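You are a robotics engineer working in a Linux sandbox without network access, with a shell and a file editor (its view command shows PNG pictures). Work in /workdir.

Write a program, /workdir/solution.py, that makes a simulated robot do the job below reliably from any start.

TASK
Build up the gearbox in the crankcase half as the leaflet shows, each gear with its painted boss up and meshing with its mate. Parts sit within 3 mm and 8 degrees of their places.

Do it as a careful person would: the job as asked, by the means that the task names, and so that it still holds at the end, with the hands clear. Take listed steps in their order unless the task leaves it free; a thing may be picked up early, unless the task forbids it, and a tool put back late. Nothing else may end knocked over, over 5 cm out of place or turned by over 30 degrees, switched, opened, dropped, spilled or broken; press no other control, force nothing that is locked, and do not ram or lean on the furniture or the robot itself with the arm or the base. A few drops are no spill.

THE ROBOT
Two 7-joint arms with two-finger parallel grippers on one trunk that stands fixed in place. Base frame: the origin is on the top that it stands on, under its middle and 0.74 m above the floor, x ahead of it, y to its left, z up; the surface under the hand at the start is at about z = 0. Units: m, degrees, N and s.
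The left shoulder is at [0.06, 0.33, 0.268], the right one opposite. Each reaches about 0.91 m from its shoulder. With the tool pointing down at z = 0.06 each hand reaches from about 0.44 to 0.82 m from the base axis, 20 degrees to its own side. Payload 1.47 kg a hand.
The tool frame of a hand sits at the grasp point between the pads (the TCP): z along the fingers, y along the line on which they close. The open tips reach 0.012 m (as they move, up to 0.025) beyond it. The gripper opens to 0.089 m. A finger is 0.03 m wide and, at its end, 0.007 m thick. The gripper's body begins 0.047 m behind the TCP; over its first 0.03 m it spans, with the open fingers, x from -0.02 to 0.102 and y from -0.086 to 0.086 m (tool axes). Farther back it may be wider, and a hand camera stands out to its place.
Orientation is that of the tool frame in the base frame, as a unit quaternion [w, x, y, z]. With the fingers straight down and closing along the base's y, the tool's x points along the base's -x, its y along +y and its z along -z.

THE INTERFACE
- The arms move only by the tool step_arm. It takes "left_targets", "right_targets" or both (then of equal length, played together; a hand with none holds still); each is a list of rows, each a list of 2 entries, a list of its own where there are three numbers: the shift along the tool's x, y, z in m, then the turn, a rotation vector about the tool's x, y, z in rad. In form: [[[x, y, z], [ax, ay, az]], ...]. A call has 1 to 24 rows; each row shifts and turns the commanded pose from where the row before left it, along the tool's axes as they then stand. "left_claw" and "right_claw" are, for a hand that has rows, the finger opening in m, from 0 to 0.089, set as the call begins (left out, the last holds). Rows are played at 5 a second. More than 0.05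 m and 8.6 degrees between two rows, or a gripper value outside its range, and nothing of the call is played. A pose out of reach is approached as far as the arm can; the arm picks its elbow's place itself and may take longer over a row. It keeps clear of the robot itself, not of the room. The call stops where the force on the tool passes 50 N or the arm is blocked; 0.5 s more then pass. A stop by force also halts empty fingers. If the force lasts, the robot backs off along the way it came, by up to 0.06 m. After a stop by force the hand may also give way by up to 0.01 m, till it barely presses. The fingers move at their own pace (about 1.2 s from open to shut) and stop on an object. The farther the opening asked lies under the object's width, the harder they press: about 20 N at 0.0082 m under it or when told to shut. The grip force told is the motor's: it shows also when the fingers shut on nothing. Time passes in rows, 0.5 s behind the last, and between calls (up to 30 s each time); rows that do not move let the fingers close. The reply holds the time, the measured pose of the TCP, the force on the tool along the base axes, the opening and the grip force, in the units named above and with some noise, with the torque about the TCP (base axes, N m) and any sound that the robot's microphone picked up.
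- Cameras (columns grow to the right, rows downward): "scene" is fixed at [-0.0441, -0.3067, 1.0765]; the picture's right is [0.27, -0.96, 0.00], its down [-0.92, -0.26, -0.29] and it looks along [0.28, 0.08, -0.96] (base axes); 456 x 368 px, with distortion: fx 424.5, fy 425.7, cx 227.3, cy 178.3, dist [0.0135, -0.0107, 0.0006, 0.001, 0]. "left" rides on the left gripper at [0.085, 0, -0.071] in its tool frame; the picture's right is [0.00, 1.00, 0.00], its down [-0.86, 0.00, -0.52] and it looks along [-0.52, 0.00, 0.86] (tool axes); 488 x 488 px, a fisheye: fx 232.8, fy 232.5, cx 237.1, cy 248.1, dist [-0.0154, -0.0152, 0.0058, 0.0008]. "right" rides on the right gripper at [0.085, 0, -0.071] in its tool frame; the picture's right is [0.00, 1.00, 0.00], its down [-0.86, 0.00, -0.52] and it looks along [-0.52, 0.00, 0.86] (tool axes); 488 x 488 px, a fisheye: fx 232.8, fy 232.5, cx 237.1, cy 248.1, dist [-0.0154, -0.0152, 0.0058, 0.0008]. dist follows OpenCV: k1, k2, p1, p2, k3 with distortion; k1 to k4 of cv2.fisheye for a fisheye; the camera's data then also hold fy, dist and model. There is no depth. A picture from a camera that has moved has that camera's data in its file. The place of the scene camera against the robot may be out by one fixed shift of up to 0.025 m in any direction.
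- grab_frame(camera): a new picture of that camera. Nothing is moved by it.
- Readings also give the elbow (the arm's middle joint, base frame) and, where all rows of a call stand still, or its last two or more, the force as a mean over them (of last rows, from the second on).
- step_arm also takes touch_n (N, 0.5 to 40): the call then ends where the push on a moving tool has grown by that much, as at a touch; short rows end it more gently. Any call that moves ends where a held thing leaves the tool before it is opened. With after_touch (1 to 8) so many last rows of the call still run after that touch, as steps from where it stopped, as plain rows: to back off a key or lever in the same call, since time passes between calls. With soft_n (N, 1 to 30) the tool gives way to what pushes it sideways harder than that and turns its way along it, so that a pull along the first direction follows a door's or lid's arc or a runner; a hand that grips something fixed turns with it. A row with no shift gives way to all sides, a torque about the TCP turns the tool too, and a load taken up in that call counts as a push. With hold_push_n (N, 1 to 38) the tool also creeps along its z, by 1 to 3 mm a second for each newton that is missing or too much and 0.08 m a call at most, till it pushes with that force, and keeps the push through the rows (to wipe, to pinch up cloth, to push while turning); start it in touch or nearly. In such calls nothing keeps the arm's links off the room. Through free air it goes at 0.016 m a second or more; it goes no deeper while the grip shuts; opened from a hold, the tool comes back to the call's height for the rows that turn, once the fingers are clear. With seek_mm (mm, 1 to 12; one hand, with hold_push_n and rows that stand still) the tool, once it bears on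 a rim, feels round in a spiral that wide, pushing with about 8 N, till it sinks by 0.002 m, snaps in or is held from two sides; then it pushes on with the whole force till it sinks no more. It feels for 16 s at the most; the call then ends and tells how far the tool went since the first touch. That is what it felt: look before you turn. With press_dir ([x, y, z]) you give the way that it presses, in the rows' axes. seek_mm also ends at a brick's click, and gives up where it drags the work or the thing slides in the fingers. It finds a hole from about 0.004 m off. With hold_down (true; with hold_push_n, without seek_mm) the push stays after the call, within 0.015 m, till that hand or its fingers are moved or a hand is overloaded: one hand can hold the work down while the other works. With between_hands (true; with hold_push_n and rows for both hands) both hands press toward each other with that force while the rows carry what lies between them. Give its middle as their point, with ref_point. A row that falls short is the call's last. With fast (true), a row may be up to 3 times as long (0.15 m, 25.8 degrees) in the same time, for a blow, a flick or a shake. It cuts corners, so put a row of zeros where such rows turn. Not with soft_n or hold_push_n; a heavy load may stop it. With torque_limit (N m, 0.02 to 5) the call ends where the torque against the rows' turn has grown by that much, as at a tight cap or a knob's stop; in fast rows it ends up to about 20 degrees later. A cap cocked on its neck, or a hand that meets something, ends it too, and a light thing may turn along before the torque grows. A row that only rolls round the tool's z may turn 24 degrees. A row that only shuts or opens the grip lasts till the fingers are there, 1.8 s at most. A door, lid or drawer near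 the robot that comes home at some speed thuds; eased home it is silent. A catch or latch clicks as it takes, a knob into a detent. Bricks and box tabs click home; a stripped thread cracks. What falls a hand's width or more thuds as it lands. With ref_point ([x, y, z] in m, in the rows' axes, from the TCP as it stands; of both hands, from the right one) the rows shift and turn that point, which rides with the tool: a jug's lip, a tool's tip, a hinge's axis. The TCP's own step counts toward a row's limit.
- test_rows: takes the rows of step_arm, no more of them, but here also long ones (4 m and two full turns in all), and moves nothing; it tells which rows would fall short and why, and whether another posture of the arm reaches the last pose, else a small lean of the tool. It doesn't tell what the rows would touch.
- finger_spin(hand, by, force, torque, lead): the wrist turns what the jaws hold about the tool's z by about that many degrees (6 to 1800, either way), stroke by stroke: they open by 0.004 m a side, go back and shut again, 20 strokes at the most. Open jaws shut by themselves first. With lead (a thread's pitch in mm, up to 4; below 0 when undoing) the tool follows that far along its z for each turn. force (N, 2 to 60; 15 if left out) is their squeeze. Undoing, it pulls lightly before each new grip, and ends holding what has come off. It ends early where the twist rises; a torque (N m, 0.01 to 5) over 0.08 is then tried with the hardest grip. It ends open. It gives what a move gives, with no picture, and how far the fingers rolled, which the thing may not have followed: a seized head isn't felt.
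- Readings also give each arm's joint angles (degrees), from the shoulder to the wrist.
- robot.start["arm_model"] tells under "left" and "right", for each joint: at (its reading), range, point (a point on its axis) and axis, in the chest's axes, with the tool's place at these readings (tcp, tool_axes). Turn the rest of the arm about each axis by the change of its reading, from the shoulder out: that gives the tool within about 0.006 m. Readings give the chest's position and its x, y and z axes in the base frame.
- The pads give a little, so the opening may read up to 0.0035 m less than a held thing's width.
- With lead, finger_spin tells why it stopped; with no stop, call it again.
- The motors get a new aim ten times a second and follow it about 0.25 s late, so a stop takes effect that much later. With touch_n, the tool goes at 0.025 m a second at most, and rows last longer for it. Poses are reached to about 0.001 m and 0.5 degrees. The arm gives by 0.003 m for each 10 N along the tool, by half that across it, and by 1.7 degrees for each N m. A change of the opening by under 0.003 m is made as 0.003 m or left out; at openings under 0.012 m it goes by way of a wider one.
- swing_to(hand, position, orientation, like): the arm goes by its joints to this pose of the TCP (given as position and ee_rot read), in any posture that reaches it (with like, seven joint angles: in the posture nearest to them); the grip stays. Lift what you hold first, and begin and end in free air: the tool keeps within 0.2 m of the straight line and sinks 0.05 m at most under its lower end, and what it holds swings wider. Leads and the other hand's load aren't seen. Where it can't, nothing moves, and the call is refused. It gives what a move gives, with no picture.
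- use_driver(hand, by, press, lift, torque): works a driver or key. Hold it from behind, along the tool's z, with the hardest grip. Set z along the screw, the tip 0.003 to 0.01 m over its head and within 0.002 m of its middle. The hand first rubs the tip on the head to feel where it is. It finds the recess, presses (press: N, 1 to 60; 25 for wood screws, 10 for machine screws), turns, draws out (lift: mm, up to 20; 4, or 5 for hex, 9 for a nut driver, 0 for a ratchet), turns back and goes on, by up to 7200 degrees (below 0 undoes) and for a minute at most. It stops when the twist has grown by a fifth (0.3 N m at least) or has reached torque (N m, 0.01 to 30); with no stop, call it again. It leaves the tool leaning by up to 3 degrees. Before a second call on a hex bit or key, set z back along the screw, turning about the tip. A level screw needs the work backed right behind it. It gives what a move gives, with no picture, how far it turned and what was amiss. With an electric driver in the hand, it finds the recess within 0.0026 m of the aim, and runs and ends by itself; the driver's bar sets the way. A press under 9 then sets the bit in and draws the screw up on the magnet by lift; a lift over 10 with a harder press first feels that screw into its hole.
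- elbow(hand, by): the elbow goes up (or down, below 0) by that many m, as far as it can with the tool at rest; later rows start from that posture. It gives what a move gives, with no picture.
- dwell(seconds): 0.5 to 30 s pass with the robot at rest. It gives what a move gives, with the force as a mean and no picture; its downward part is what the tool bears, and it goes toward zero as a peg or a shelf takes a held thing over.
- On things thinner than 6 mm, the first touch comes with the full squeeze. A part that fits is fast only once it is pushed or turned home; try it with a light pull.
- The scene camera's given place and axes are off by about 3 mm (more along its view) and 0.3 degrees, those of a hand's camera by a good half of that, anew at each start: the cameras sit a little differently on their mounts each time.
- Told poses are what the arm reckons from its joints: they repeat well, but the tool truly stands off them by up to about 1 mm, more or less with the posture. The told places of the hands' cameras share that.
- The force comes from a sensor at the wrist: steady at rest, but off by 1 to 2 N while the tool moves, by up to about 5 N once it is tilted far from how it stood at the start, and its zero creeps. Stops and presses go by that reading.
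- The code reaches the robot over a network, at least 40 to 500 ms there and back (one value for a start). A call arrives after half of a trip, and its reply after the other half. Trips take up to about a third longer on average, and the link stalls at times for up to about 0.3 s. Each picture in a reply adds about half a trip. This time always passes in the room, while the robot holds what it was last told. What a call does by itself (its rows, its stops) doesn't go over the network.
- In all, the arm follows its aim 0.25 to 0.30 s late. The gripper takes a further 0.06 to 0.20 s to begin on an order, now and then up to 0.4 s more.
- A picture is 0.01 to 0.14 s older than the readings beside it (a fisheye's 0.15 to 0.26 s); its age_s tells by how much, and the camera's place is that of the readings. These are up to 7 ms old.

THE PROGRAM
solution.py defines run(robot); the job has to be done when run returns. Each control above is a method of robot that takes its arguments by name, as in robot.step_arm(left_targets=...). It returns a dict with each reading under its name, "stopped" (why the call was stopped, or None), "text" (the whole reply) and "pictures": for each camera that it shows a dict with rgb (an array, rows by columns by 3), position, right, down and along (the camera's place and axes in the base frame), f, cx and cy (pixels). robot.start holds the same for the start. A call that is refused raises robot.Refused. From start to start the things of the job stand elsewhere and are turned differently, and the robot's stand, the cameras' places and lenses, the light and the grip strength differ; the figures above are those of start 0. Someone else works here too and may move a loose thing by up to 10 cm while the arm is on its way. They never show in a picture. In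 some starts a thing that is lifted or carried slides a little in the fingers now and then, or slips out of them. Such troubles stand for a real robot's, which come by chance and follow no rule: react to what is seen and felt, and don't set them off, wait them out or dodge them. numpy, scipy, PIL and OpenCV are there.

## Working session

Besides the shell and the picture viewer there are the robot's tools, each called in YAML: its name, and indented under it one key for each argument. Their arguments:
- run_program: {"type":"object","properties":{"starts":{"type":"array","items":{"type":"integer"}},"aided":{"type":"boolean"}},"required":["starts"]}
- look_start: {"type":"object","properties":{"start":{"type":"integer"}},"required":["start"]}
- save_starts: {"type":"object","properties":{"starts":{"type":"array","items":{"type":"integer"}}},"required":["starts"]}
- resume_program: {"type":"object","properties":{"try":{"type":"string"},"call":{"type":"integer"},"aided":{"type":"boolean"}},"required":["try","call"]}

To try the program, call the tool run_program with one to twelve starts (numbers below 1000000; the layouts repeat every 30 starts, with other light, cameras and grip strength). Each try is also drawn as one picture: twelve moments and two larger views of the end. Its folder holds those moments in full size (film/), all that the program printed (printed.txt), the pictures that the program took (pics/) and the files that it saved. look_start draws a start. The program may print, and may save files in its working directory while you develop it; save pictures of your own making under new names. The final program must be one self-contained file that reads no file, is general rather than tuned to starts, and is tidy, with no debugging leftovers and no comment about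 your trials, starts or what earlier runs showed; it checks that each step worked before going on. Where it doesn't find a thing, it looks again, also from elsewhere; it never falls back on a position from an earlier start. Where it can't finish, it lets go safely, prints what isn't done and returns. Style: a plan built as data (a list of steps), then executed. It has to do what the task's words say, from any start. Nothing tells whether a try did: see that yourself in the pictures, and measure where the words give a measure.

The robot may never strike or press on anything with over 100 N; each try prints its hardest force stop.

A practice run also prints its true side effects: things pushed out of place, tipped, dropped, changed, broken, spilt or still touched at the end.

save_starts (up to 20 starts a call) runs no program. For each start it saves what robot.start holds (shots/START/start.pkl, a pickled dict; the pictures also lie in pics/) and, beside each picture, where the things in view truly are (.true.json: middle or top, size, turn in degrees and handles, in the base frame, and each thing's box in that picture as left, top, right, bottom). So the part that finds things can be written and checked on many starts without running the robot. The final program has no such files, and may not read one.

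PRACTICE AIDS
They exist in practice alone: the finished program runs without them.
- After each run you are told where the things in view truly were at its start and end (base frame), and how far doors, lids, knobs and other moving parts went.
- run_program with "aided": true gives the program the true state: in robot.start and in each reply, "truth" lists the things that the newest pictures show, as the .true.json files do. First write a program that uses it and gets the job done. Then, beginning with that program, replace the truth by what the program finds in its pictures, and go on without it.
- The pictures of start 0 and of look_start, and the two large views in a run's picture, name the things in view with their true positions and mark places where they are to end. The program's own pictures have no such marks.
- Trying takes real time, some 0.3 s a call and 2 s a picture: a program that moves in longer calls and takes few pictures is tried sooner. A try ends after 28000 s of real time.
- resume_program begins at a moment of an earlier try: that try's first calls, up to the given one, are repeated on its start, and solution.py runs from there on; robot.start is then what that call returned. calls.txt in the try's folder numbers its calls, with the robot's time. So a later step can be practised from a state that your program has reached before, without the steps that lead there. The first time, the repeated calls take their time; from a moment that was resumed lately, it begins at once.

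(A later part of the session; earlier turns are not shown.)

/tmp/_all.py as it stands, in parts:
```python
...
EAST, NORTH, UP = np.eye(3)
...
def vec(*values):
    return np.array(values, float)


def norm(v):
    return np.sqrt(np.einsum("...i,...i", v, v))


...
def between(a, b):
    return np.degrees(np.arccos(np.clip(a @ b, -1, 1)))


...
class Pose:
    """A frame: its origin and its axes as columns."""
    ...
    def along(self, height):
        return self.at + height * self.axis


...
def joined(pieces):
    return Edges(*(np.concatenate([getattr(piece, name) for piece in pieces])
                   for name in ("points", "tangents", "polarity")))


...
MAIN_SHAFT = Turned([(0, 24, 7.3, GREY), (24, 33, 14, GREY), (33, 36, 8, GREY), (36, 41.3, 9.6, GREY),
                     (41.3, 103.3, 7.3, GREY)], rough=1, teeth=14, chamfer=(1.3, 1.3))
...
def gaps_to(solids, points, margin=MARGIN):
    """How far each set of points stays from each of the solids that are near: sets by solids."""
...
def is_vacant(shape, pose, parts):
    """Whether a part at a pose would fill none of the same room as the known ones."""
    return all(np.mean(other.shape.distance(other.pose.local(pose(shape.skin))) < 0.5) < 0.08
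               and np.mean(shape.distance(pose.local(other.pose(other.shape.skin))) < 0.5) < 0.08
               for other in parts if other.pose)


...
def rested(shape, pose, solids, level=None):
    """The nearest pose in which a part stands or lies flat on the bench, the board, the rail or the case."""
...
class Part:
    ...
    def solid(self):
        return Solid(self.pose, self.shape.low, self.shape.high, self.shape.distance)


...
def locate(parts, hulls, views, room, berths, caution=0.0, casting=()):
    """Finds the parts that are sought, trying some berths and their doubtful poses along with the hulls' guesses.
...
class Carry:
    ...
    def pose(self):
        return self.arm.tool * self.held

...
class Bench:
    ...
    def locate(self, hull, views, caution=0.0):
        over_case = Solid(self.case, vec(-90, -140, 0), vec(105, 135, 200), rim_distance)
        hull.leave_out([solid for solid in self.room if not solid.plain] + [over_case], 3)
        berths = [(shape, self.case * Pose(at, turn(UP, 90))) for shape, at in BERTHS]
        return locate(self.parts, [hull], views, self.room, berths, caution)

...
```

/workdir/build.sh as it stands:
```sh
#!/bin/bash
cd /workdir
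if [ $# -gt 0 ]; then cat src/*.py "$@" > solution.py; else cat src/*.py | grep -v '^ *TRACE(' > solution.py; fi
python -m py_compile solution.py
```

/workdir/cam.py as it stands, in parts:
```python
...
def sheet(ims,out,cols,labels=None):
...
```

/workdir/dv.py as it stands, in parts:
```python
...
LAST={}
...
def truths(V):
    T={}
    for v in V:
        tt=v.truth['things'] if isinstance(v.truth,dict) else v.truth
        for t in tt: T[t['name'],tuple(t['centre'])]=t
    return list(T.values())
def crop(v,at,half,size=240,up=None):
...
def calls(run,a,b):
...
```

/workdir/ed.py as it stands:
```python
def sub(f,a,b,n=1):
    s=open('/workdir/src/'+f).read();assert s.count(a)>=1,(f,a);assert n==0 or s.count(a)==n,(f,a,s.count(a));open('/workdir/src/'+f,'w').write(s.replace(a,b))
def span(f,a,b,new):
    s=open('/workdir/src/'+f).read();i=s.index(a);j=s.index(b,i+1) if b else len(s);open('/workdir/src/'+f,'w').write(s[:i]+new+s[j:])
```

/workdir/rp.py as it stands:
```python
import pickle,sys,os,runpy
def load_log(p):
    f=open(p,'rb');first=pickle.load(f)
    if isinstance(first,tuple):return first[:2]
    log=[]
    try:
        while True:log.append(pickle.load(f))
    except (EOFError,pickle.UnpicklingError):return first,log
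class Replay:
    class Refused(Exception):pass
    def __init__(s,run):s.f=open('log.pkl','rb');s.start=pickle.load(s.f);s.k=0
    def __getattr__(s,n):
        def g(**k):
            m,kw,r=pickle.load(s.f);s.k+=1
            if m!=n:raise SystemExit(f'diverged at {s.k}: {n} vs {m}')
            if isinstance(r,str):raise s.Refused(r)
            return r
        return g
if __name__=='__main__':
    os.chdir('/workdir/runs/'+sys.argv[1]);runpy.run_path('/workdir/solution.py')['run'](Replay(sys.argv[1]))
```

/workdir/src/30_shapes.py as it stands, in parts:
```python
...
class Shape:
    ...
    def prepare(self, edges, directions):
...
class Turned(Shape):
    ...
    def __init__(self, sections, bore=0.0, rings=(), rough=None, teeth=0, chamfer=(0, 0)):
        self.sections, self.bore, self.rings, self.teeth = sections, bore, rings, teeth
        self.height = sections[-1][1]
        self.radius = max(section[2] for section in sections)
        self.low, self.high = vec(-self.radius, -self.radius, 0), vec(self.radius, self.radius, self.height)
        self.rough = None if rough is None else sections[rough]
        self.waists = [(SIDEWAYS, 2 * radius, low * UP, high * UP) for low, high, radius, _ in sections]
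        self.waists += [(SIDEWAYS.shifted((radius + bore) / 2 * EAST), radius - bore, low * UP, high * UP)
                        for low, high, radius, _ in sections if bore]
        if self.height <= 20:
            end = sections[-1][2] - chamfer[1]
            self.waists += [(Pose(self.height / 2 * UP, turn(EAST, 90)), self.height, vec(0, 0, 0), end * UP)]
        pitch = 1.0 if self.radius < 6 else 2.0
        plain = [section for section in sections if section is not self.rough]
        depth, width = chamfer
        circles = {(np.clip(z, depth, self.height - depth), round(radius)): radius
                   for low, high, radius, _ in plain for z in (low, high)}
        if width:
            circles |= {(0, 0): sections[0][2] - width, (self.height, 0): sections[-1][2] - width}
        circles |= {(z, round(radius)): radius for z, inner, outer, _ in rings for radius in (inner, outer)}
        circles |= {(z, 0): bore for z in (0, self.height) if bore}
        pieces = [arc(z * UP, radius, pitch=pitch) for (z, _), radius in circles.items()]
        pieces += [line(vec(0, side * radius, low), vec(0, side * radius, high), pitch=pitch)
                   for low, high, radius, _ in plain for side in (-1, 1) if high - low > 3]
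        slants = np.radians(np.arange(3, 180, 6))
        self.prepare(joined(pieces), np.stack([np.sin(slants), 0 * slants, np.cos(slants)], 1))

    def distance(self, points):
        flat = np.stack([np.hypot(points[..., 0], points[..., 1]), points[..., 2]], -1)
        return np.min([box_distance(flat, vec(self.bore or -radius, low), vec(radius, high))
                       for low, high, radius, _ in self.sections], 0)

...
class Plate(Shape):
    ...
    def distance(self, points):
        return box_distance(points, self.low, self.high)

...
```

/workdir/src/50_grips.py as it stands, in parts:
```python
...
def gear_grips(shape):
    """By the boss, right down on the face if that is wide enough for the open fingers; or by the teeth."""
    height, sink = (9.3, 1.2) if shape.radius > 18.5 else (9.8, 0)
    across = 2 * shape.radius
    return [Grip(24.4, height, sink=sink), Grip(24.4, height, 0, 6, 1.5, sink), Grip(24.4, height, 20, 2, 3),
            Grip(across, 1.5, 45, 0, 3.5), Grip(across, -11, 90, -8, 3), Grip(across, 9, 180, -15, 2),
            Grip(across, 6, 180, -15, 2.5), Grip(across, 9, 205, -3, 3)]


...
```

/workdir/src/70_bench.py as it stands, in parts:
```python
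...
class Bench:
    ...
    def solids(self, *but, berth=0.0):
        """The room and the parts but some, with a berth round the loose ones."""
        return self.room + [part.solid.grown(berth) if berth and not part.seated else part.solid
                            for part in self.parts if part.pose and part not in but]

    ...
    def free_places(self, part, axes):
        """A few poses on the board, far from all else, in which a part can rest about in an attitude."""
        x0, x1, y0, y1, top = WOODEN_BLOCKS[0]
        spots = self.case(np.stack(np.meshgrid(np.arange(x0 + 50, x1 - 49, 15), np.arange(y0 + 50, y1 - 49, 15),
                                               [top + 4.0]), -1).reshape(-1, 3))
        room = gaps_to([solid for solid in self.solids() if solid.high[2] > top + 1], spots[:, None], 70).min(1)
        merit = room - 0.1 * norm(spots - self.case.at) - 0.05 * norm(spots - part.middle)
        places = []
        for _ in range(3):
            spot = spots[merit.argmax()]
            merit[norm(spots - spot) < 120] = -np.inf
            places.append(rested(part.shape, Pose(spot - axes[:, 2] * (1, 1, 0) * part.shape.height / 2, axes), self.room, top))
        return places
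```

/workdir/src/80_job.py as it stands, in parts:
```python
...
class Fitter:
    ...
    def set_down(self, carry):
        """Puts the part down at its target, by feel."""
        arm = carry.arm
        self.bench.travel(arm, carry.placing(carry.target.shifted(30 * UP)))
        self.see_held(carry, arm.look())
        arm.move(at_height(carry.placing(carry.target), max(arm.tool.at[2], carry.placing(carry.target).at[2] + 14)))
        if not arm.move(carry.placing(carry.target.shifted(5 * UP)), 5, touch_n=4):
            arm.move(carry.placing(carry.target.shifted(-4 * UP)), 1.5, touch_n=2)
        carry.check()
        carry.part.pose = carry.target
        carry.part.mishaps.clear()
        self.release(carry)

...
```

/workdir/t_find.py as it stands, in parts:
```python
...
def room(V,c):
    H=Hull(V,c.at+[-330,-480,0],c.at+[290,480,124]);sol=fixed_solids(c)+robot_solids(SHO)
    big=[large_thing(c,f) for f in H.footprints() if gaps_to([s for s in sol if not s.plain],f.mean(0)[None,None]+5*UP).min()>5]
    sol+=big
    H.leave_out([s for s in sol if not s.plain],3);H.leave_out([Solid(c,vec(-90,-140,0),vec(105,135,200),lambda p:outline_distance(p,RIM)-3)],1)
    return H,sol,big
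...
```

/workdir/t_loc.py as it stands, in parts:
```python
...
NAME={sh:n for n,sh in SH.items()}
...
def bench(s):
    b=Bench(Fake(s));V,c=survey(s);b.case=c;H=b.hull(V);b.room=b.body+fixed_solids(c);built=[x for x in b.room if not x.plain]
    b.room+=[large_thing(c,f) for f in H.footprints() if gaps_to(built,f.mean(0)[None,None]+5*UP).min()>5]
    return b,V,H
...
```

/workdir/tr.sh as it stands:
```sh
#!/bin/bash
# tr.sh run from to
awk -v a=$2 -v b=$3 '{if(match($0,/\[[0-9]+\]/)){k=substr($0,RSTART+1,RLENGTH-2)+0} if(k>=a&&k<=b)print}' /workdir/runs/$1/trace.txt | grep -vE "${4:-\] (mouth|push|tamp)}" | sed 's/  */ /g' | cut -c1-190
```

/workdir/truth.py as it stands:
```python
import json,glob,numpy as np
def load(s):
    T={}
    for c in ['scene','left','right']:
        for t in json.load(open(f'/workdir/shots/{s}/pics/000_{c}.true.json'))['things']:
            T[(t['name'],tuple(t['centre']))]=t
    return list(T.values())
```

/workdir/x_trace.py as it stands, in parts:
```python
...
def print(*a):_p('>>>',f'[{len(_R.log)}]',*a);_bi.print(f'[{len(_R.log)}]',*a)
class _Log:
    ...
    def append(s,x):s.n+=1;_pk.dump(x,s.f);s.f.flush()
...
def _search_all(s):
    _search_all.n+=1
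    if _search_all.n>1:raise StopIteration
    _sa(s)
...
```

View /workdir/v/a.png

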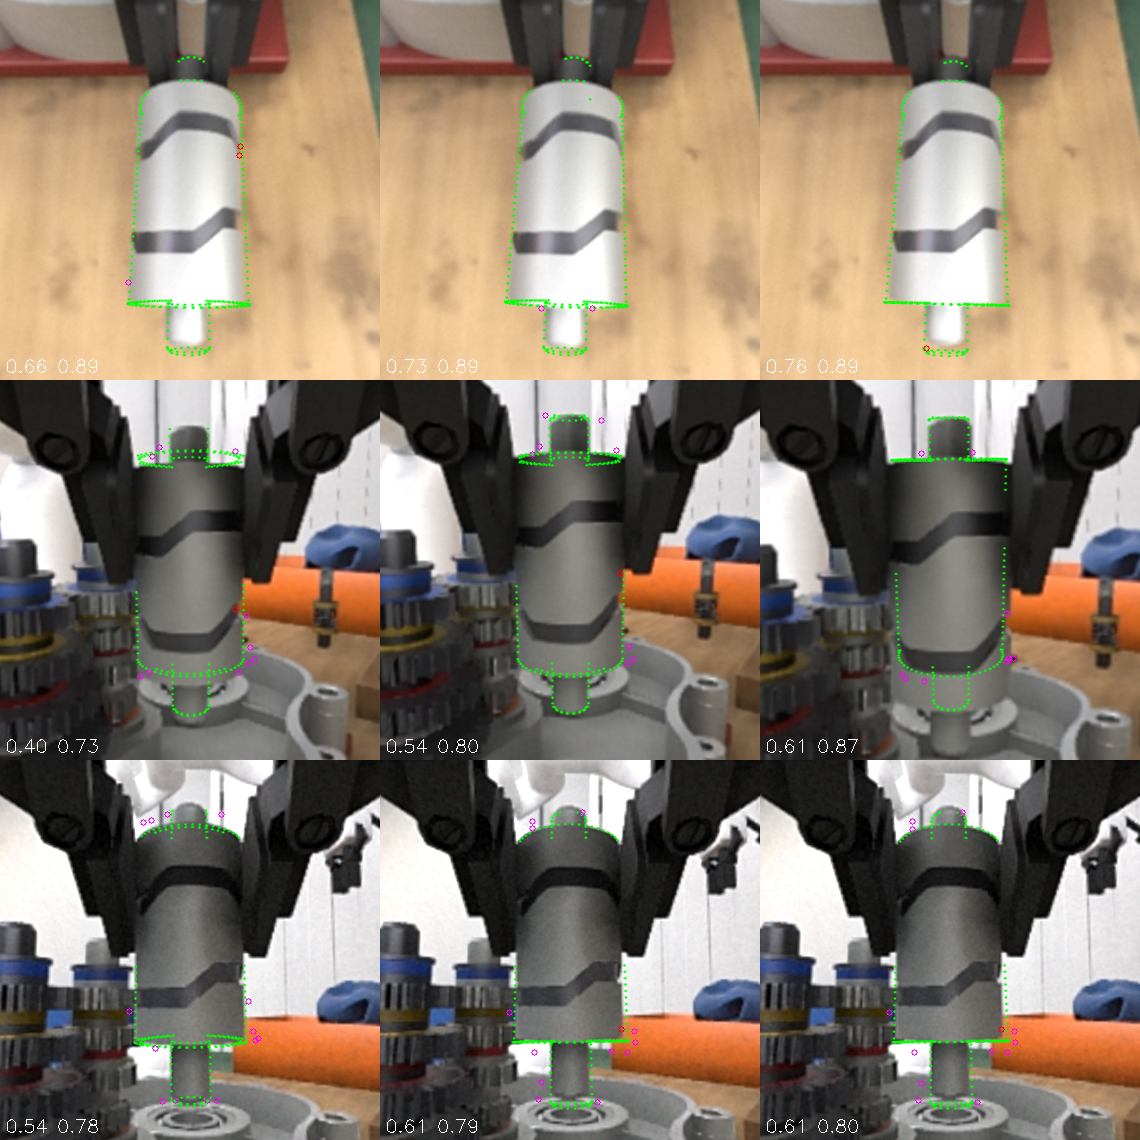

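```bash
cd /workdir && export OMP_NUM_THREADS=1 OPENBLAS_NUM_THREADS=1; python - <<'E'
from ed import *
sub('30_shapes.py',"""        self.prepare(joined(pieces), np.stack([np.sin(slants), 0 * slants, np.cos(slants)], 1))
""","""        self.prepare(joined(pieces), np.stack([np.sin(slants), 0 * slants, np.cos(slants)], 1))
        edge_on, behind_rim = abs(np.cos(slants)) < 0.2, self.distance(self.edges.points + 1.5 * EAST) < 0.01
        self.edge_seen &= ~np.outer(edge_on, behind_rim)
""")
E
python t_held.py
```

```text
027_start0 126 lay shaft [ 0.6 -0.4  2.5] tilt 0.6 0 0.62 64 0 15
027_start10 315 blue main gear [ 0.1 -1.  -0.3] tilt 174.8 171 0.99 -2.4150537495614066 165 -27.90418881340754
027_start18 369 thrust washer [-1.  -0.2  0.7] tilt 0.4 5 0.61 0.9 45 0.9
027_start18 417 kick start spindle [ 0.8 -0.7  2.9] tilt 1.1 0 0.55 54 0 15
027_start6 557 oil strainer [ 1.6 -0.4 -1.2] tilt 12.5 4 0.7 19 25 3
028_start24 422 shift drum [-0.7 -1.5  2.7] tilt 86.9 93 0.75 14.059624480444585 265 3.040179052127263
bearing              88 score min/med 0.58 0.64 xy,z,tilt mean [0.71 0.46 0.46] max [2.05 1.3  1.55]
main shaft           45 score min/med 0.49 0.58 xy,z,tilt mean [0.65 0.45 0.38] max [1.37 1.53 0.79]
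lay shaft            44 score min/med 0.57 0.61 xy,z,tilt mean [0.75 0.5  0.43] max [1.56 2.49 0.92]
white lay gear       43 score min/med 0.77 0.87 xy,z,tilt mean [0.63 0.39 0.33] max [1.36 1.36 0.79]
red main gear        43 score min/med 0.61 0.66 xy,z,tilt mean [0.62 0.39 0.36] max [1.67 1.19 1.81]
red lay gear         43 score min/med 0.72 0.81 xy,z,tilt mean [0.64 0.44 0.48] max [1.39 1.82 2.8 ]
yellow main gear     43 score min/med 0.61 0.75 xy,z,tilt mean [0.63 0.51 0.41] max [1.54 1.19 2.26]
yellow lay gear      43 score min/med 0.65 0.71 xy,z,tilt mean [0.66 0.39 0.36] max [1.47 0.96 0.79]
blue main gear       44 score min/med 0.61 0.66 xy,z,tilt mean [0.67 0.49 0.41] max [1.76 1.63 3.83]
blue lay gear        43 score min/med 0.62 0.73 xy,z,tilt mean [0.59 0.48 0.35] max [1.32 1.32 0.98]
thrust washer        84 score min/med 0.58 0.71 xy,z,tilt mean [0.66 0.45 0.47] max [1.82 1.68 4.64]
shift drum           58 score min/med 0.49 0.56 xy,z,tilt mean [0.63 0.62 0.35] max [1.7  2.74 0.76]
kick start spindle   56 score min/med 0.49 0.61 xy,z,tilt mean [0.77 0.62 0.61] max [1.66 2.9  2.82]
dowel                86 score min/med 0.5 0.66 xy,z,tilt mean [0.87 0.41 0.3 ] max [0.94 0.56 0.5 ]
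oil strainer         45 score min/med 0.64 0.81 xy,z,tilt mean [0.69 0.42 0.66] max [1.7  1.29 8.55]
```

```bash
cd /workdir && export OMP_NUM_THREADS=1 OPENBLAS_NUM_THREADS=1; ./tr.sh 029_start31 440 500 'mouth|push|tamp|test'; echo;  ./tr.sh 029_start37 470 550 'mouth|push|tamp|test'; echo; ./tr.sh 029_start32 145 228 'mouth|push|tamp|test|held|down|seat r|closed'; cat > _a.py <<'E'
from dv import *
calls('029_start31',468,472);calls('029_start37',497,506)
E
python _a.py | cut -c1-300
```

```text
 [441] seat rise 1 sc 0.59 at0 0.59 share 0.95 true d[0.7 0. 0.2] t0
== [444] carry t840 dowel seat right cost 3.4 grip w10,12.0,0,15.0,0 at [ -41. -329. 22.] lean 0 tilt 0 twist -0>4
 [448] inspect [ 0.2 -0.6 0. ] tilt 0.0 score 0.77 0.86 was 0.61 
 [451] closed gap 10.0 force 28.5 off [-0. -0. 0.5]
 [455] held [ 0. 0.1 -0.8] tilt 0.0 sc 0.54 
 [458] down left 0.8 F [-0.9 0.9 0.9] xy [0.1 0.3]
 [464] seat rise 0 sc 0.54 at0 0.54 share 0.72 
== [465] carry t872 dowel seat right cost 6.4 grip w10,9.8,15,4.0,0 at [-200. -210. 10.] lean 15 tilt 0 twist -26>-55
 [469] inspect [-1.3 -0.3 0. ] tilt 0.0 score 0.75 0.82 was 0.58 
>>> [472] near dowel: the fingers met something
== [473] carry t884 dowel seat right cost 7.5 grip w10,9.5,30,1.0,0 at [-201. -210. 10.] lean 30 tilt 0 twist -14>112
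 [477] inspect [ 0. -0.2 -0. ] tilt 0.0 score 0.73 0.74 was 0.58 
 [480] closed gap 10.0 force 27.9 off [ 0.1 -0.3 -0.8]
 [485] held [ 0.2 -0. -0.1] tilt 0.6 sc 0.50 
 [488] down left 7.7 F [-0.9 -1. 1.9] xy [0.2 1.4]
 ! 490 stopped in row 6 (right hand): it sank and bears again, or is held from two sides; the commanded pose is now t
 [490] seek left -0.0 F [-0.3 0.4 1.4] xy [-1.3 0.4]
 [495] seat rise 0 sc 0.55 at0 0.55 share 0.72 
== [496] carry t926 oil strainer seat right cost 5.6 grip w44,19.0,25,3.0,0 at [-126. -226. 29.] lean 25 tilt 0 twist -23>107
 [500] inspect [-0. -0.9 -0. ] tilt 0.0 score 0.82 0.82 was 0.75 true d[ 1. -0. -0.] t0

 [474] held [ 0.3 0.2 -0.9] tilt 0.1 sc 0.62 
 [477] down left 7.1 F [ 0.9 0.7 -0.6] xy [ 0.5 -0.1]
 [484] seat rise -1 sc 0.52 at0 0.52 share 0.72 
== [487] carry t895 dowel seat left cost 9.8 grip w10,12.5,90,-4.1,180 at [-192. -173. 5.] lean 0 tilt 90 twist -92>46
 [492] inspect [0.4 2.5 0. ] tilt 90.0 score 0.78 0.76 was 0.65 
 [495] closed gap 9.6 force 28.1 off [ 0.1 -0.1 1. ]
>>> [506] near dowel: the left arm falls short
 [515] held [-0. 0.2 -1.8] tilt 0.1 sc 0.65 
== [521] carry t962 dowel seat left cost 9.8 grip w10,12.5,90,-4.1,180 at [-192. -173. 5.] lean 0 tilt 90 twist -92>46
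 [525] inspect [0.1 0.1 0. ] tilt 90.0 score 0.79 0.76 was 0.65 
 [528] closed gap 9.6 force 28.1 off [ 0.1 -0.8 1.5]
 [533] held [-0.3 -0. -0.1] tilt 0.3 sc 0.75 
 [536] down left 7.3 F [1. 0.2 0. ] xy [-0.2 -0.4]
 ! 538 stopped in row 6 (left hand): it sank and bears again, or is held from two sides; the commanded pose is now th
 [538] seek left -0.2 F [0.7 0.4 1.2] xy [0.1 0.8]
 [544] seat rise 0 sc 0.56 at0 0.56 share 0.72 
== [548] carry t1022 oil strainer seat right cost 2.1 grip w44,25.0,0,15.0,0 at [-126. -227. 29.] lean 0 tilt 0 twist -48>-61

 [153] inspect [0.8 0. 0. ] tilt 0.0 score 0.41 0.15 was 0.79 true d[23. 84. 0.1] t0
>>> [153] white lay gear: it is not where it was
 [161] locate white lay gear 0.78 [ 423. -243. 20.] t180 true d[ 0.3 -0.2 0.1] t0
== [162] carry t315 white lay gear ASIDE [-49. 73. 235.] t90 right cost 6.6 grip w63,9.0,180,-15.0,0 at [ 54. -290. 20.] lean 0 tilt 180 twist 32>4
 [167] inspect [0.1 0. 0. ] tilt 0.0 score 0.90 0.98 was 0.78 true d[ 0.3 -0.2 0.1] t0
>>> [167] white lay gear: it lies otherwise than it seemed
 [172] inspect [ 0.2 -0. -0. ] tilt 0.0 score 0.88 0.95 was 0.78 true d[ 0.5 -0.2 0.1] t0
 [183] twist left -0.1 F [1.4 0.2 0.2] xy [-0.4 0.1]
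== [191] carry t381 red main gear seat left cost 1.0 grip w24,9.8,0,15.0,0 at [ 57. 173. 20.] lean 0 tilt 0 twist 27>-13
 [197] inspect [-1. -0.1 0. ] tilt 0.0 score 0.74 0.73 was 0.69 true d[-0.2 0.1 0.1] t0
 [220] inspect [ 0.2 -0.6 1.8] tilt 17.6 score 0.86 0.81 was 0.65 true d[-0. -0.2 1.1] t17
>>> [220] red lay gear: it lies otherwise than it seemed
 [225] inspect [-0.1 0.2 -1. ] tilt 18.5 score 0.88 0.87 was 0.65 true d[-0.1 -0. 0.1] t17
468 r 18 t881 [ 124.6 -210.    67.9] lean 15 side 26 F [-0.4  0.7  0.1] M [-0.09 -0.11  0.01] gap 18.5 J [ 36 -51  24 181  27  65   8] {'right_claw': 0.019} 
469 grab_frame 
470 r 1 t882 [ 124.3 -210.    67. ] lean 15 side 26 F [-0.5  0.8  0.3] M [-0.11 -0.11  0.01] gap 18.5 J [ 36 -51  24 181  27  65   8]   right hand out of reach, approached as far as the arm can: row 1 (row 1: the arm would meet the robot's body; short by 0.014 m and 0.0 degrees)
471 r 8 t883 [ 123.2 -210.6   66.9] lean 15 side 26 F [-0.6  0.8  0.3] M [-0.11 -0.12  0.01] gap 18.5 J [ 36 -51  24 181  27  65   8] {'touch_n': 4}  right hand out of reach, approached as far as the arm can: row 1 (row 1: the arm would meet the robot's body; short by 0.003 m and 0.0 degrees)
472 r 1 t884 [ 123.3 -210.3   68. ] lean 15 side 26 F [-0.6  0.8  0.1] M [-0.11 -0.12  0.02] gap 18.5 J [ 36 -51  24 181  27  65   8]  
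497 test_rows every row is in reach
498 l 24 t919 [ 222.5 -103.2  204.9] lean 64 side -84 F [ 0.3 -0.2 -0.3] M [-0.01 -0.01 -0.05] gap 9.6 J [ -5 -58  79 163 -24 -28  41]  
499 l 13 t923 [230.8 -48.  163.7] lean 90 side -45 F [ 0.8  0.3 -0.1] M [ 0.   -0.03 -0.15] gap 9.6 J [-43 -58 142 162  54 -78  44]   left hand out of reach, approached as far as the arm can: row 10 (row 10: the arm would meet the robot's body; short by 0.019 m and 0.0 degrees)
500 elbow 
501 test_rows left hand would fall short: row 3, 4 (row 3: the arm would meet the robot's body; short by 0.024 m and 0.0 degrees; another posture of the arm reaches the last pose)
502 l 6 t925 [231.4 -47.9 225.5] lean 90 side -45 F [0.9 0.3 0.4] M [ 0.03  0.01 -0.15] gap 9.6 J [-36 -42 130 167  48 -76  32]   left hand out of reach, approached as far as the arm can: row 2 (row 2: the arm would meet the robot's body; short by 0.011 m and 0.0 degrees)
503 swing_to 
504 test_rows every row is in reach
505 l 24 t935 [346.  -22.4 238. ] lean 66 side -23 F [0.7 0.2 0. ] M [ 0.    0.02 -0.11] gap 9.6 J [ 61  -7   0 168  21 -48  14]  
506 l 13 t938 [231.7 -47.1 151.3] lean 90 side -45 F [ 1.   0.3 -0.3] M [-0.01 -0.04 -0.16] gap 9.6 J [111  51 -19 158  51 -95  30]   left hand out of reach, approached as far as the arm can: row 10 (row 10: the arm would meet the robot's body; short by 0.006 m and 0.0 degrees)
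```

```bash
cd /workdir && export OMP_NUM_THREADS=1 OPENBLAS_NUM_THREADS=1; python - <<'E'
from ed import *
sub('80_job.py',"""        carry.part.mishaps.clear()
""","")
sub('50_grips.py',"(9.3, 1.2) if","(9.3, 0.8) if")
span('70_bench.py',"        room = gaps_to([solid for solid in self.solids() if","        return places","""        room = gaps_to([solid for solid in self.solids() if solid.high[2] > top + 1], spots[:, None], 85).min(1)
        merit = room - 0.1 * norm(spots - self.case.at) - 0.05 * norm(spots - part.middle)
        left, places = spots[[k for k in np.argsort(-merit) if room[k] > 0.7 * room.max()]], []
        while len(left) and len(places) < 3:
            places.append(rested(part.shape, Pose(left[0] - axes[:, 2] * (1, 1, 0) * part.shape.height / 2, axes), self.room, top))
            left = left[norm(left - left[0]) > 100]
""")
E
tail -16 src/70_bench.py; cat t_loc.py t_plan.py; (python t_loc.py > /tmp/loc.txt 2>&1 &) ; timeout 570 python t_plan.py > /tmp/plan.txt 2>&1; tail -5 /tmp/plan.txt
```

```text
            if scores.max() > SEATED + 0.06 and rises[scores.argmax()] < 4:
                break
        return rises[scores.argmax()], scores.max()

    def free_places(self, part, axes):
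        """A few poses on the board, far from all else, in which a part can rest about in an attitude."""
        x0, x1, y0, y1, top = WOODEN_BLOCKS[0]
        spots = self.case(np.stack(np.meshgrid(np.arange(x0 + 50, x1 - 49, 15), np.arange(y0 + 50, y1 - 49, 15),
                                               [top + 4.0]), -1).reshape(-1, 3))
        room = gaps_to([solid for solid in self.solids() if solid.high[2] > top + 1], spots[:, None], 85).min(1)
        merit = room - 0.1 * norm(spots - self.case.at) - 0.05 * norm(spots - part.middle)
        left, places = spots[[k for k in np.argsort(-merit) if room[k] > 0.7 * room.max()]], []
        while len(left) and len(places) < 3:
            places.append(rested(part.shape, Pose(left[0] - axes[:, 2] * (1, 1, 0) * part.shape.height / 2, axes), self.room, top))
            left = left[norm(left - left[0]) > 100]
        return places
from dv import *
SH['dowel']=DOWEL
NAME={sh:n for n,sh in SH.items()}
class Fake:
    class Refused(Exception):pass
    def __init__(s,k):s.start=pickle.load(open(f'shots/{k}/start.pkl','rb'))
    def test_rows(s,**k):assert len(list(k.values())[0])<=24;return {}
def bench(s):
    b=Bench(Fake(s));V,c=survey(s);b.case=c;H=b.hull(V);b.room=b.body+fixed_solids(c);built=[x for x in b.room if not x.plain]
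    b.room+=[large_thing(c,f) for f in H.footprints() if gaps_to(built,f.mean(0)[None,None]+5*UP).min()>5]
    return b,V,H
def work(s):
    t0=time.time();b,V,H=bench(s);c=b.case;T=truths(V);P=b.parts
    b.locate(H,V);o=[];sc={};offers=LAST['offers'][0]
    for p in P:
        n=NAME[p.shape]
        if not p.pose:o.append(f'MISSING {n} '+str([round(float(x),2) for x,sh,_ in offers if sh is p.shape]));continue
        sc.setdefault(n,[]).append(p.score)
        tt=[t for t in T if t['name']==n];tilt=between(p.pose.axis,UP)
        if not tt:
            if 10<tilt<170 or min(abs(p.middle[2]-z) for z in(10,22))>2.5:o.append(f'{n} {(p.middle-c.at).round()} t{tilt:.0f} {p.score:.2f}')
            continue
        t=min(tt,key=lambda t:norm(1000*vec(*t['centre'])-p.middle));d=p.middle-1000*vec(*t['centre'])
        if p.shape.reversible:tilt=min(tilt,180-tilt)
        if norm(d)>2.5 or abs(tilt-t['tilt'])>7 or p.score<.58:o.append(f"{n} d{d.round(1)} t{tilt:.0f}/{t['tilt']} {p.score:.2f}")
    false=[(round(float(x),2),NAME[sh]) for x,sh,q in offers if is_vacant(sh,q,P)]
    return f'{s} {time.time()-t0:.0f}s '+'; '.join(o),sc,sorted(false)[::-1][:1],[(NAME[p.shape],p.pose and (p.pose.at,p.pose.axes)) for p in P]
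if __name__=='__main__':
    from multiprocessing import Pool
    L=list(map(int,sys.argv[1:])) or range(30)
    R=Pool(2).map(work,L,1)
    for r in R:print(r[0],'| false',r[2])
    print({n:np.percentile(sum((r[1].get(n,[]) for r in R),[]),[0,50]).round(2).tolist() for n in SH})
    if len(L)==30:pickle.dump([r[3] for r in R],open('loc.pkl','wb'))
from t_loc import *
LOC=pickle.load(open('loc.pkl','rb'))
def laid(s):
    import os
    f=f'/tmp/foot{s}.pkl'
    if not os.path.exists(f):
        b,V,H=bench(s);built=[x for x in b.body+fixed_solids(b.case) if not x.plain]
        pickle.dump((b.case.at,[x for x in H.footprints() if gaps_to(built,x.mean(0)[None,None]+5*UP).min()>5]),open(f,'wb'))
    at,fp=pickle.load(open(f,'rb'));b=Bench(Fake(s));b.case=c=Pose(at);b.room=b.body+fixed_solids(c)+[large_thing(c,x) for x in fp];b.make_way=lambda a:None
    b.parts=[Part(SH[n],Pose(*p) if p else Pose(c.at+[121,174.3,17.2],swing(UP,unit(vec(.76,.05,.65))))) for n,p in LOC[s]];return b
def work(s):
    t0=time.time();b=laid(s);c=b.case
    F=Fitter(b);o=[];arms=''
    for st in PLAN:
        for k in range(4):
            home=st.handed_in(c);keep=b.loose(st.shape)
            try:cy=F.choose(st.shape,home)
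            except Setback as e:o.append(f'FAIL {st.name}');p=keep[0];p.pose=st.home(c);p.seated=True;break
            arms+=cy.arm.side[0];seat=cy.target is home;g=cy.grip
            if not seat or cy.cost>6 or g.tilt:o.append(f"{st.name}{'' if seat else ' ASIDE '+NM[cy.part.shape]+str((cy.target.at-c.at).round()[:2])} {cy.arm.side[0]} {cy.cost:.1f} g{g.height},{g.tilt},{g.roll}")
            cy.part.pose=st.home(c) if seat else cy.target;cy.part.seated=seat
            if seat:break
        else:o.append('LOOP')
    return f'{s} {time.time()-t0:.0f}s {arms} '+'; '.join(o)
if __name__=='__main__':
    from multiprocessing import Pool
    for r in Pool(2).map(work,list(map(int,sys.argv[1:])) or range(30),1):print(r)
```

```bash
cd /workdir && export OMP_NUM_THREADS=1 OPENBLAS_NUM_THREADS=1; sleep 200; cat /tmp/loc.txt | cut -c1-260; pgrep -f t_plan.py; pgrep -f t_loc.py
```

```text
0 40s  | false [(0.48, 'dowel')]
1 28s  | false [(0.48, 'dowel')]
2 49s kick start spindle d[-0.7  0.4 -0. ] t90/90 0.56 | false []
3 22s  | false []
4 29s  | false [(0.53, 'dowel')]
5 25s  | false []
6 35s  | false []
7 39s dowel [-192. -173.    5.] t90 0.64 | false [(0.47, 'dowel')]
8 24s  | false []
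9 104s blue marked main gear d[1.3 0.1 0.1] t0/0 0.46; kick start spindle d[-0.2 -0.2 -0.8] t76/74 0.50 | false [(0.52, 'dowel')]
10 30s  | false []
11 24s  | false []
12 32s kick start spindle d[ 1.1 -0.6  2.2] t0/0 0.64 | false []
13 21s  | false []
14 59s dowel [-193. -161.   13.] t32 0.58; oil strainer d[-3.2  1.   0. ] t0/0 0.71 | false [(0.25, 'main shaft')]
15 25s  | false []
16 38s red marked lay gear d[ 2.  -0.1 -1.6] t17/25 0.64 | false []
17 41s red marked main gear d[ 0.1 -0.3  0.4] t24/25 0.57 | false []
18 41s  | false []
19 35s yellow marked main gear d[-1.3  0.1 -0.2] t35/36 0.58 | false []
20 43s  | false [(0.41, 'dowel')]
21 84s MISSING main shaft [0.63, 0.5, 0.44, 0.43, 0.42, 0.39, 0.39, 0.29, 0.28, 0.27, 0.26, 0.26, 0.26, 0.25, 0.25, 0.25, 0.25]; red marked main gear d[ 1.1 -1.   0.6] t24/25 0.57 | false [(0.49, 'dowel')]
22 35s dowel [ 140. -334.    5.] t90 0.66 | false []
23 36s  | false []
24 31s  | false []
25 26s  | false []
26 49s  | false [(0.4, 'dowel')]
27 26s  | false []
28 44s  | false []
29 48s kick start spindle d[-1.   0.3 -0. ] t90/89 0.54 | false []
{'shaft bearing': [0.63, 0.73], 'main shaft': [0.65, 0.7], 'lay shaft': [0.67, 0.73], 'thrust washer': [0.73, 0.79], 'shift drum': [0.69, 0.76], 'kick start spindle': [0.5, 0.64], 'oil strainer': [0.71, 0.78], 'white marked lay gear': [0.77, 0.86], 'red marked
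```

```bash
cd /workdir && export OMP_NUM_THREADS=1 OPENBLAS_NUM_THREADS=1; cat > _a.py <<'E'
from t_loc import *
b,V,H=bench(21);T=truths(V);b.locate(H,V);offers=LAST['offers'][0]
print([ (t['centre'],t['tilt']) for t in T if t['name']=='main shaft'],b.case.at)
ims=[]
for x,sh,q in offers:
    if sh is MAIN_SHAFT and x>.43:
        print(round(x,2),q.along(51.6).round(),between(q.axis,UP).round(),[NAME[p.shape] for p in b.parts if not is_vacant(sh,q,[p])])
t=[t for t in T if t['name']=='main shaft'][0];m=1000*vec(*t['centre'])
for v in sorted(V,key=lambda v:norm(v.pose.at-m))[:6]:ims.append(np.clip(crop(v,m,70,350)[0]*1.3,0,255).astype(np.uint8))
sheet(ims,'a',3)
E
python _a.py; grep -h "locate" runs/02[5-7]_start21/trace.txt | head -5 | cut -c1-300
```

```text
[([0.528, 0.124, 0.05], 49)] [369. -53.   0.]
0.64 [462. 184.  52.] 0.0 ['lay shaft']
0.5 [462. 184.  64.] 0.0 ['lay shaft']
0.47 [529. 124.  50.] 50.0 ['main shaft']
0.44 [110. 355.  13.] 66.0 []grep: runs/02[5-7]_start21/trace.txt: No such file or directory
```

View /workdir/v/a.png

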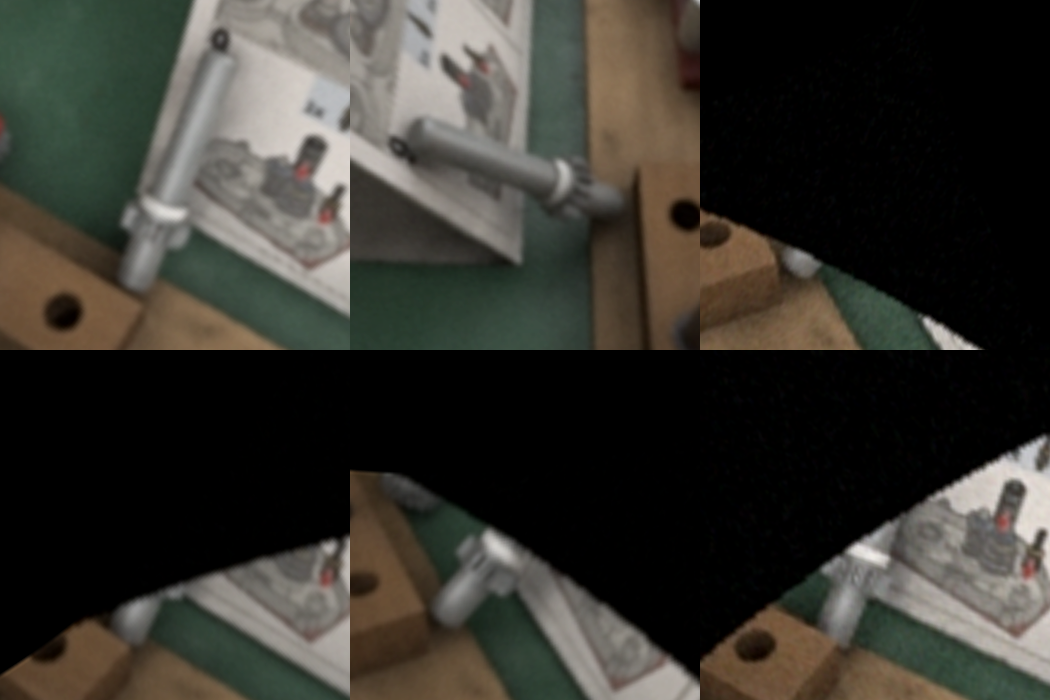

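```bash
cd /workdir && export OMP_NUM_THREADS=1 OPENBLAS_NUM_THREADS=1; timeout 575 python t_plan.py > /tmp/plan.txt 2>&1; grep -E "FAIL|LOOP|Error" /tmp/plan.txt | cut -c1-200; grep -o "ASIDE [a-z ]*\[[^]]*\] . [0-9.]*" /tmp/plan.txt | tr '\n' ';'; wc -l /tmp/plan.txt; sed -i 's/_search_all.n>1/_search_all.n>4/' x_trace.py; ./build.sh x_trace.py
```

```text
ASIDE shift drum[ -11. -227.] r 6.3;ASIDE shift drum[ -11. -227.] l 6.2;ASIDE shift drum[-176.  139.] l 8.6;ASIDE kick start spindle[   4. -227.] l 7.3;ASIDE kick start spindle[  4. 208.] l 6.9;ASIDE kick start spindle[-175.  -77.] l 8.9;ASIDE shift drum[  4. 208.] l 9.3;ASIDE kick start spindle[ 48. 213.] l 5.8;ASIDE kick start spindle[  4. 208.] l 6.8;ASIDE shift drum[-131.  133.] l 6.0;ASIDE shift drum[  4. 268.] l 6.2;ASIDE shift drum[-11. 328.] l 6.2;ASIDE shift drum[-131.  133.] l 6.0;ASIDE shift drum[-131.  133.] l 6.8;ASIDE shift drum[  4. 253.] l 6.3;ASIDE kick start spindle[-11. 328.] l 6.2;ASIDE kick start spindle[ 49. 269.] l 9.9;ASIDE shift drum[-131.  133.] l 5.8;30 /tmp/plan.txt
```

```bash
cd /workdir; ls; wc -l src/*.py; cat build.sh; cat x_trace.py | head -80
```

```text
__pycache__
_a.py
ba.py
ba1.py
bk.sh
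build.sh
cal.pkl
cam.py
d3.py
dev_collect.py
devlib.py
drops.pkl
dv.py
ed.py
find.pkl
held.pkl
loc.pkl
mont.py
old
pics
rp.py
runs
seat.pkl
shots
solution.py
src
start0
t24.pkl
t_c.py
t_case.py
t_chg.py
t_col.py
t_conf.py
t_dim.py
t_drop.py
t_find.py
t_find_show.py
t_fix.py
t_fix2.py
t_fix3.py
t_h.py
t_held.py
t_lay.py
t_loc.py
t_mem.py
t_moved.py
t_ov.py
t_plan.py
t_rank.py
t_seat.py
t_terms.py
tr.sh
truth.py
v
x_drop.py
x_exp.py
x_phys.py
x_phys2.py
x_phys3.py
x_phys4.py
x_trace.py
   136 src/00_head.py
    42 src/05_hand.py
   127 src/10_view.py
    85 src/20_fit.py
   114 src/25_case.py
   150 src/30_shapes.py
   109 src/32_room.py
   117 src/34_sight.py
   267 src/35_find.py
   156 src/40_arm.py
   226 src/50_grips.py
    66 src/60_plan.py
   243 src/70_bench.py
    92 src/75_choice.py
   332 src/80_job.py
  2262 total
#!/bin/bash
cd /workdir
if [ $# -gt 0 ]; then cat src/*.py "$@" > solution.py; else cat src/*.py | grep -v '^ *TRACE(' > solution.py; fi
python -m py_compile solution.py


# ======== dev tracing
import pickle as _pk, time as _tm, builtins as _bi
np.set_printoptions(precision=2,suppress=True,linewidth=200)
_NAMES={s.shape:s.name.split("'s ")[-1].replace('far ','').replace('near ','') for s in PLAN}
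_OUT=[];_EV=[]
def _p(*a):_OUT.append(' '.join(map(str,a)))
def print(*a):_p('>>>',f'[{len(_R.log)}]',*a);_bi.print(f'[{len(_R.log)}]',*a)
class _Log:
    def __init__(s,r):
        s.n=0;s.f=open('log.pkl' if type(r).__name__!='Replay' else '/dev/null','wb');_pk.dump(r.start,s.f)
    def append(s,x):s.n+=1;_pk.dump(x,s.f);s.f.flush()
    def __len__(s):return s.n
class _Rec:
    def __init__(s,r):s.r=r;s.start=r.start;s.Refused=r.Refused;s.log=_Log(r);s.t=0;s.truth=None
    def __getattr__(s,n):
        f=getattr(s.r,n)
        def g(**k):
            try:r=f(**k)
            except s.Refused as e:s.log.append((n,k,str(e)));_p('    REFUSED',n,str(e)[:200]);raise
            s.t=r.get('time_s',s.t)
            if n=='grab_frame':s.truth=r.get('truth')
            s.log.append((n,k,{a:b for a,b in r.items() if a!='truth' or n=='grab_frame'}))
            if r.get('stopped') and 'as much as was asked' not in r['stopped']:_p('    !',len(s.log),r['stopped'][:110])
            if n=='test_rows' and 'short' in r['text']:_p('    test:',r['text'][:200])
            snd=[l for l in r.get('text','').split('\n') if 'sound' in l or 'heard' in l or 'microphone' in l]
            if snd:_p('    snd',len(s.log),snd[0][:100])
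            return r
        return g
def _true(shape,near):
    key=_NAMES[shape].split();c=[t for t in (_R.truth or []) if all(k in t['name'] for k in key)]
    if not c:return ''
    t=min(c,key=lambda t:norm(1000*vec(*t['centre'])-near));return f"true d{(near-1000*vec(*t['centre'])).round(1)} t{t['tilt']}"
_P=lambda p:None if p is None else (p.at.copy(),p.axes.copy())
def _ev(tag,part,**k):
    b=_F.bench
    _EV.append(dict(k=len(_R.log),tag=tag,i=b.parts.index(part),name=_NAMES[part.shape],case=_P(b.case),parts=[(_P(p.pose),p.seated) for p in b.parts],mounts={a.side:(a.mount.copy(),a.white.copy()) for a in b.arms},**k))
def TRACE(tag,*a):
    h=f'  [{len(_R.log)}] {tag}'
    if tag=='carry':
        c=a[0];g=c.grip;_p(f"== {h} t{_R.t:.0f} {_NAMES[c.part.shape]} {'seat' if a[1] else 'ASIDE '+str((c.target.at-_F.bench.case.at).round())+f' t{between(c.target.axis,UP):.0f}'} {c.arm.side} cost {c.cost:.1f} grip w{g.width:.0f},{g.height:.1f},{g.tilt},{g.short:.1f},{g.roll} at {(c.part.middle-_F.bench.case.at).round()} lean {between(c.pick.axis,-UP):.0f} tilt {between(c.source.axis,UP):.0f} twist {c.arm.twist(c.pick):.0f}>{c.arm.twist(c.place):.0f}")
    elif tag=='offers':pass
    elif tag=='review':
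        if a[1]<.5:_p(h,_NAMES[a[0].shape],f'{a[1]:.2f}/{a[0].score:.2f}');_ev(tag,a[0])
    elif tag=='inspect':p,q,sc,cs=a;m=q.along(p.shape.height/2);_p(h,(m-p.middle).round(1),f'tilt {between(q.axis,UP):.1f} score {sc:.2f} {cs:.2f} was {p.score:.2f}',_true(p.shape,m));_ev(tag,p,pose=_P(q))
    elif tag=='closed':_p(h,f"gap {a[0].gap:.1f} force {a[0].read('finger_force')} off {a[1].local(a[0].tool.at).round(1)}")
    elif tag=='held':
        v,c,q,sc=a;sh=c.part.shape;a0=c.held;a1=v.tool.inverse()*q
        _p(h,(a1.along(sh.height/2)-a0.along(sh.height/2)).round(1),f'tilt {between(a0.axis,a1.axis):.1f} sc {sc:.2f}',_true(sh,q.along(sh.height/2)));_ev(tag,c.part,held=_P(a0),pose=_P(q),pick=_P(c.pick),grip={**vars(c.grip),'frame':_P(c.grip.frame)})
    elif tag in('down','seek','on','twist','push'):c=a[0];_p(h,f'left {a[1]:.1f} F',c.arm.read('contact_force'),'xy',(c.pose.at[:2]-c.target.at[:2]).round(1))
    elif tag=='seat':
        v,st,p,r,m,sh=a;k=m.argmax();home=st.home(_F.bench.case)
        _p(h,f'rise {r[k]} sc {m[k]:.2f} at0 {m[:7].max():.2f} share {sh:.2f}',_true(st.shape,home.along(st.shape.height/2)));_ev(tag,p,step=PLAN.index(st))
    else:_p(h,*[np.round(x,2) if isinstance(x,(float,np.ndarray)) else x for x in a])
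_run=run;_Fi=Fitter.__init__
def _init(s,b):
    global _F;_F=s;_Fi(s,b)
Fitter.__init__=_init
_loc=Bench.locate
def _locate(s,h,v,*a):
    was=[p for p in s.parts if not p.pose];r=_loc(s,h,v,*a)
    _p(f'  [{len(_R.log)}] locate','; '.join(f"{_NAMES[p.shape]} {p.score:.2f}"+(f" {p.middle.round()} t{between(p.pose.axis,UP):.0f} {_true(p.shape,p.middle)}" if len(was)<5 else '') if p.pose else 'MISSING '+_NAMES[p.shape] for p in was if len(was)<5 or p.score<.6))
    if was:_ev('locate',was[0],was=[s.parts.index(p) for p in was],views=len(v))
    return r
Bench.locate=_locate
_sa=Bench.search_all
def _search_all(s):
    _search_all.n+=1
    if _search_all.n>4:raise StopIteration
    _sa(s)
Bench.search_all=_search_all
def run(robot):
    global _R;_R=_Rec(robot);t=_tm.process_time()
    _search_all.n=0
    try:_run(_R)
    except StopIteration:print('dev stop')
    finally:
        open('trace.txt','w').write('\n'.join(_OUT)+'\n')
```

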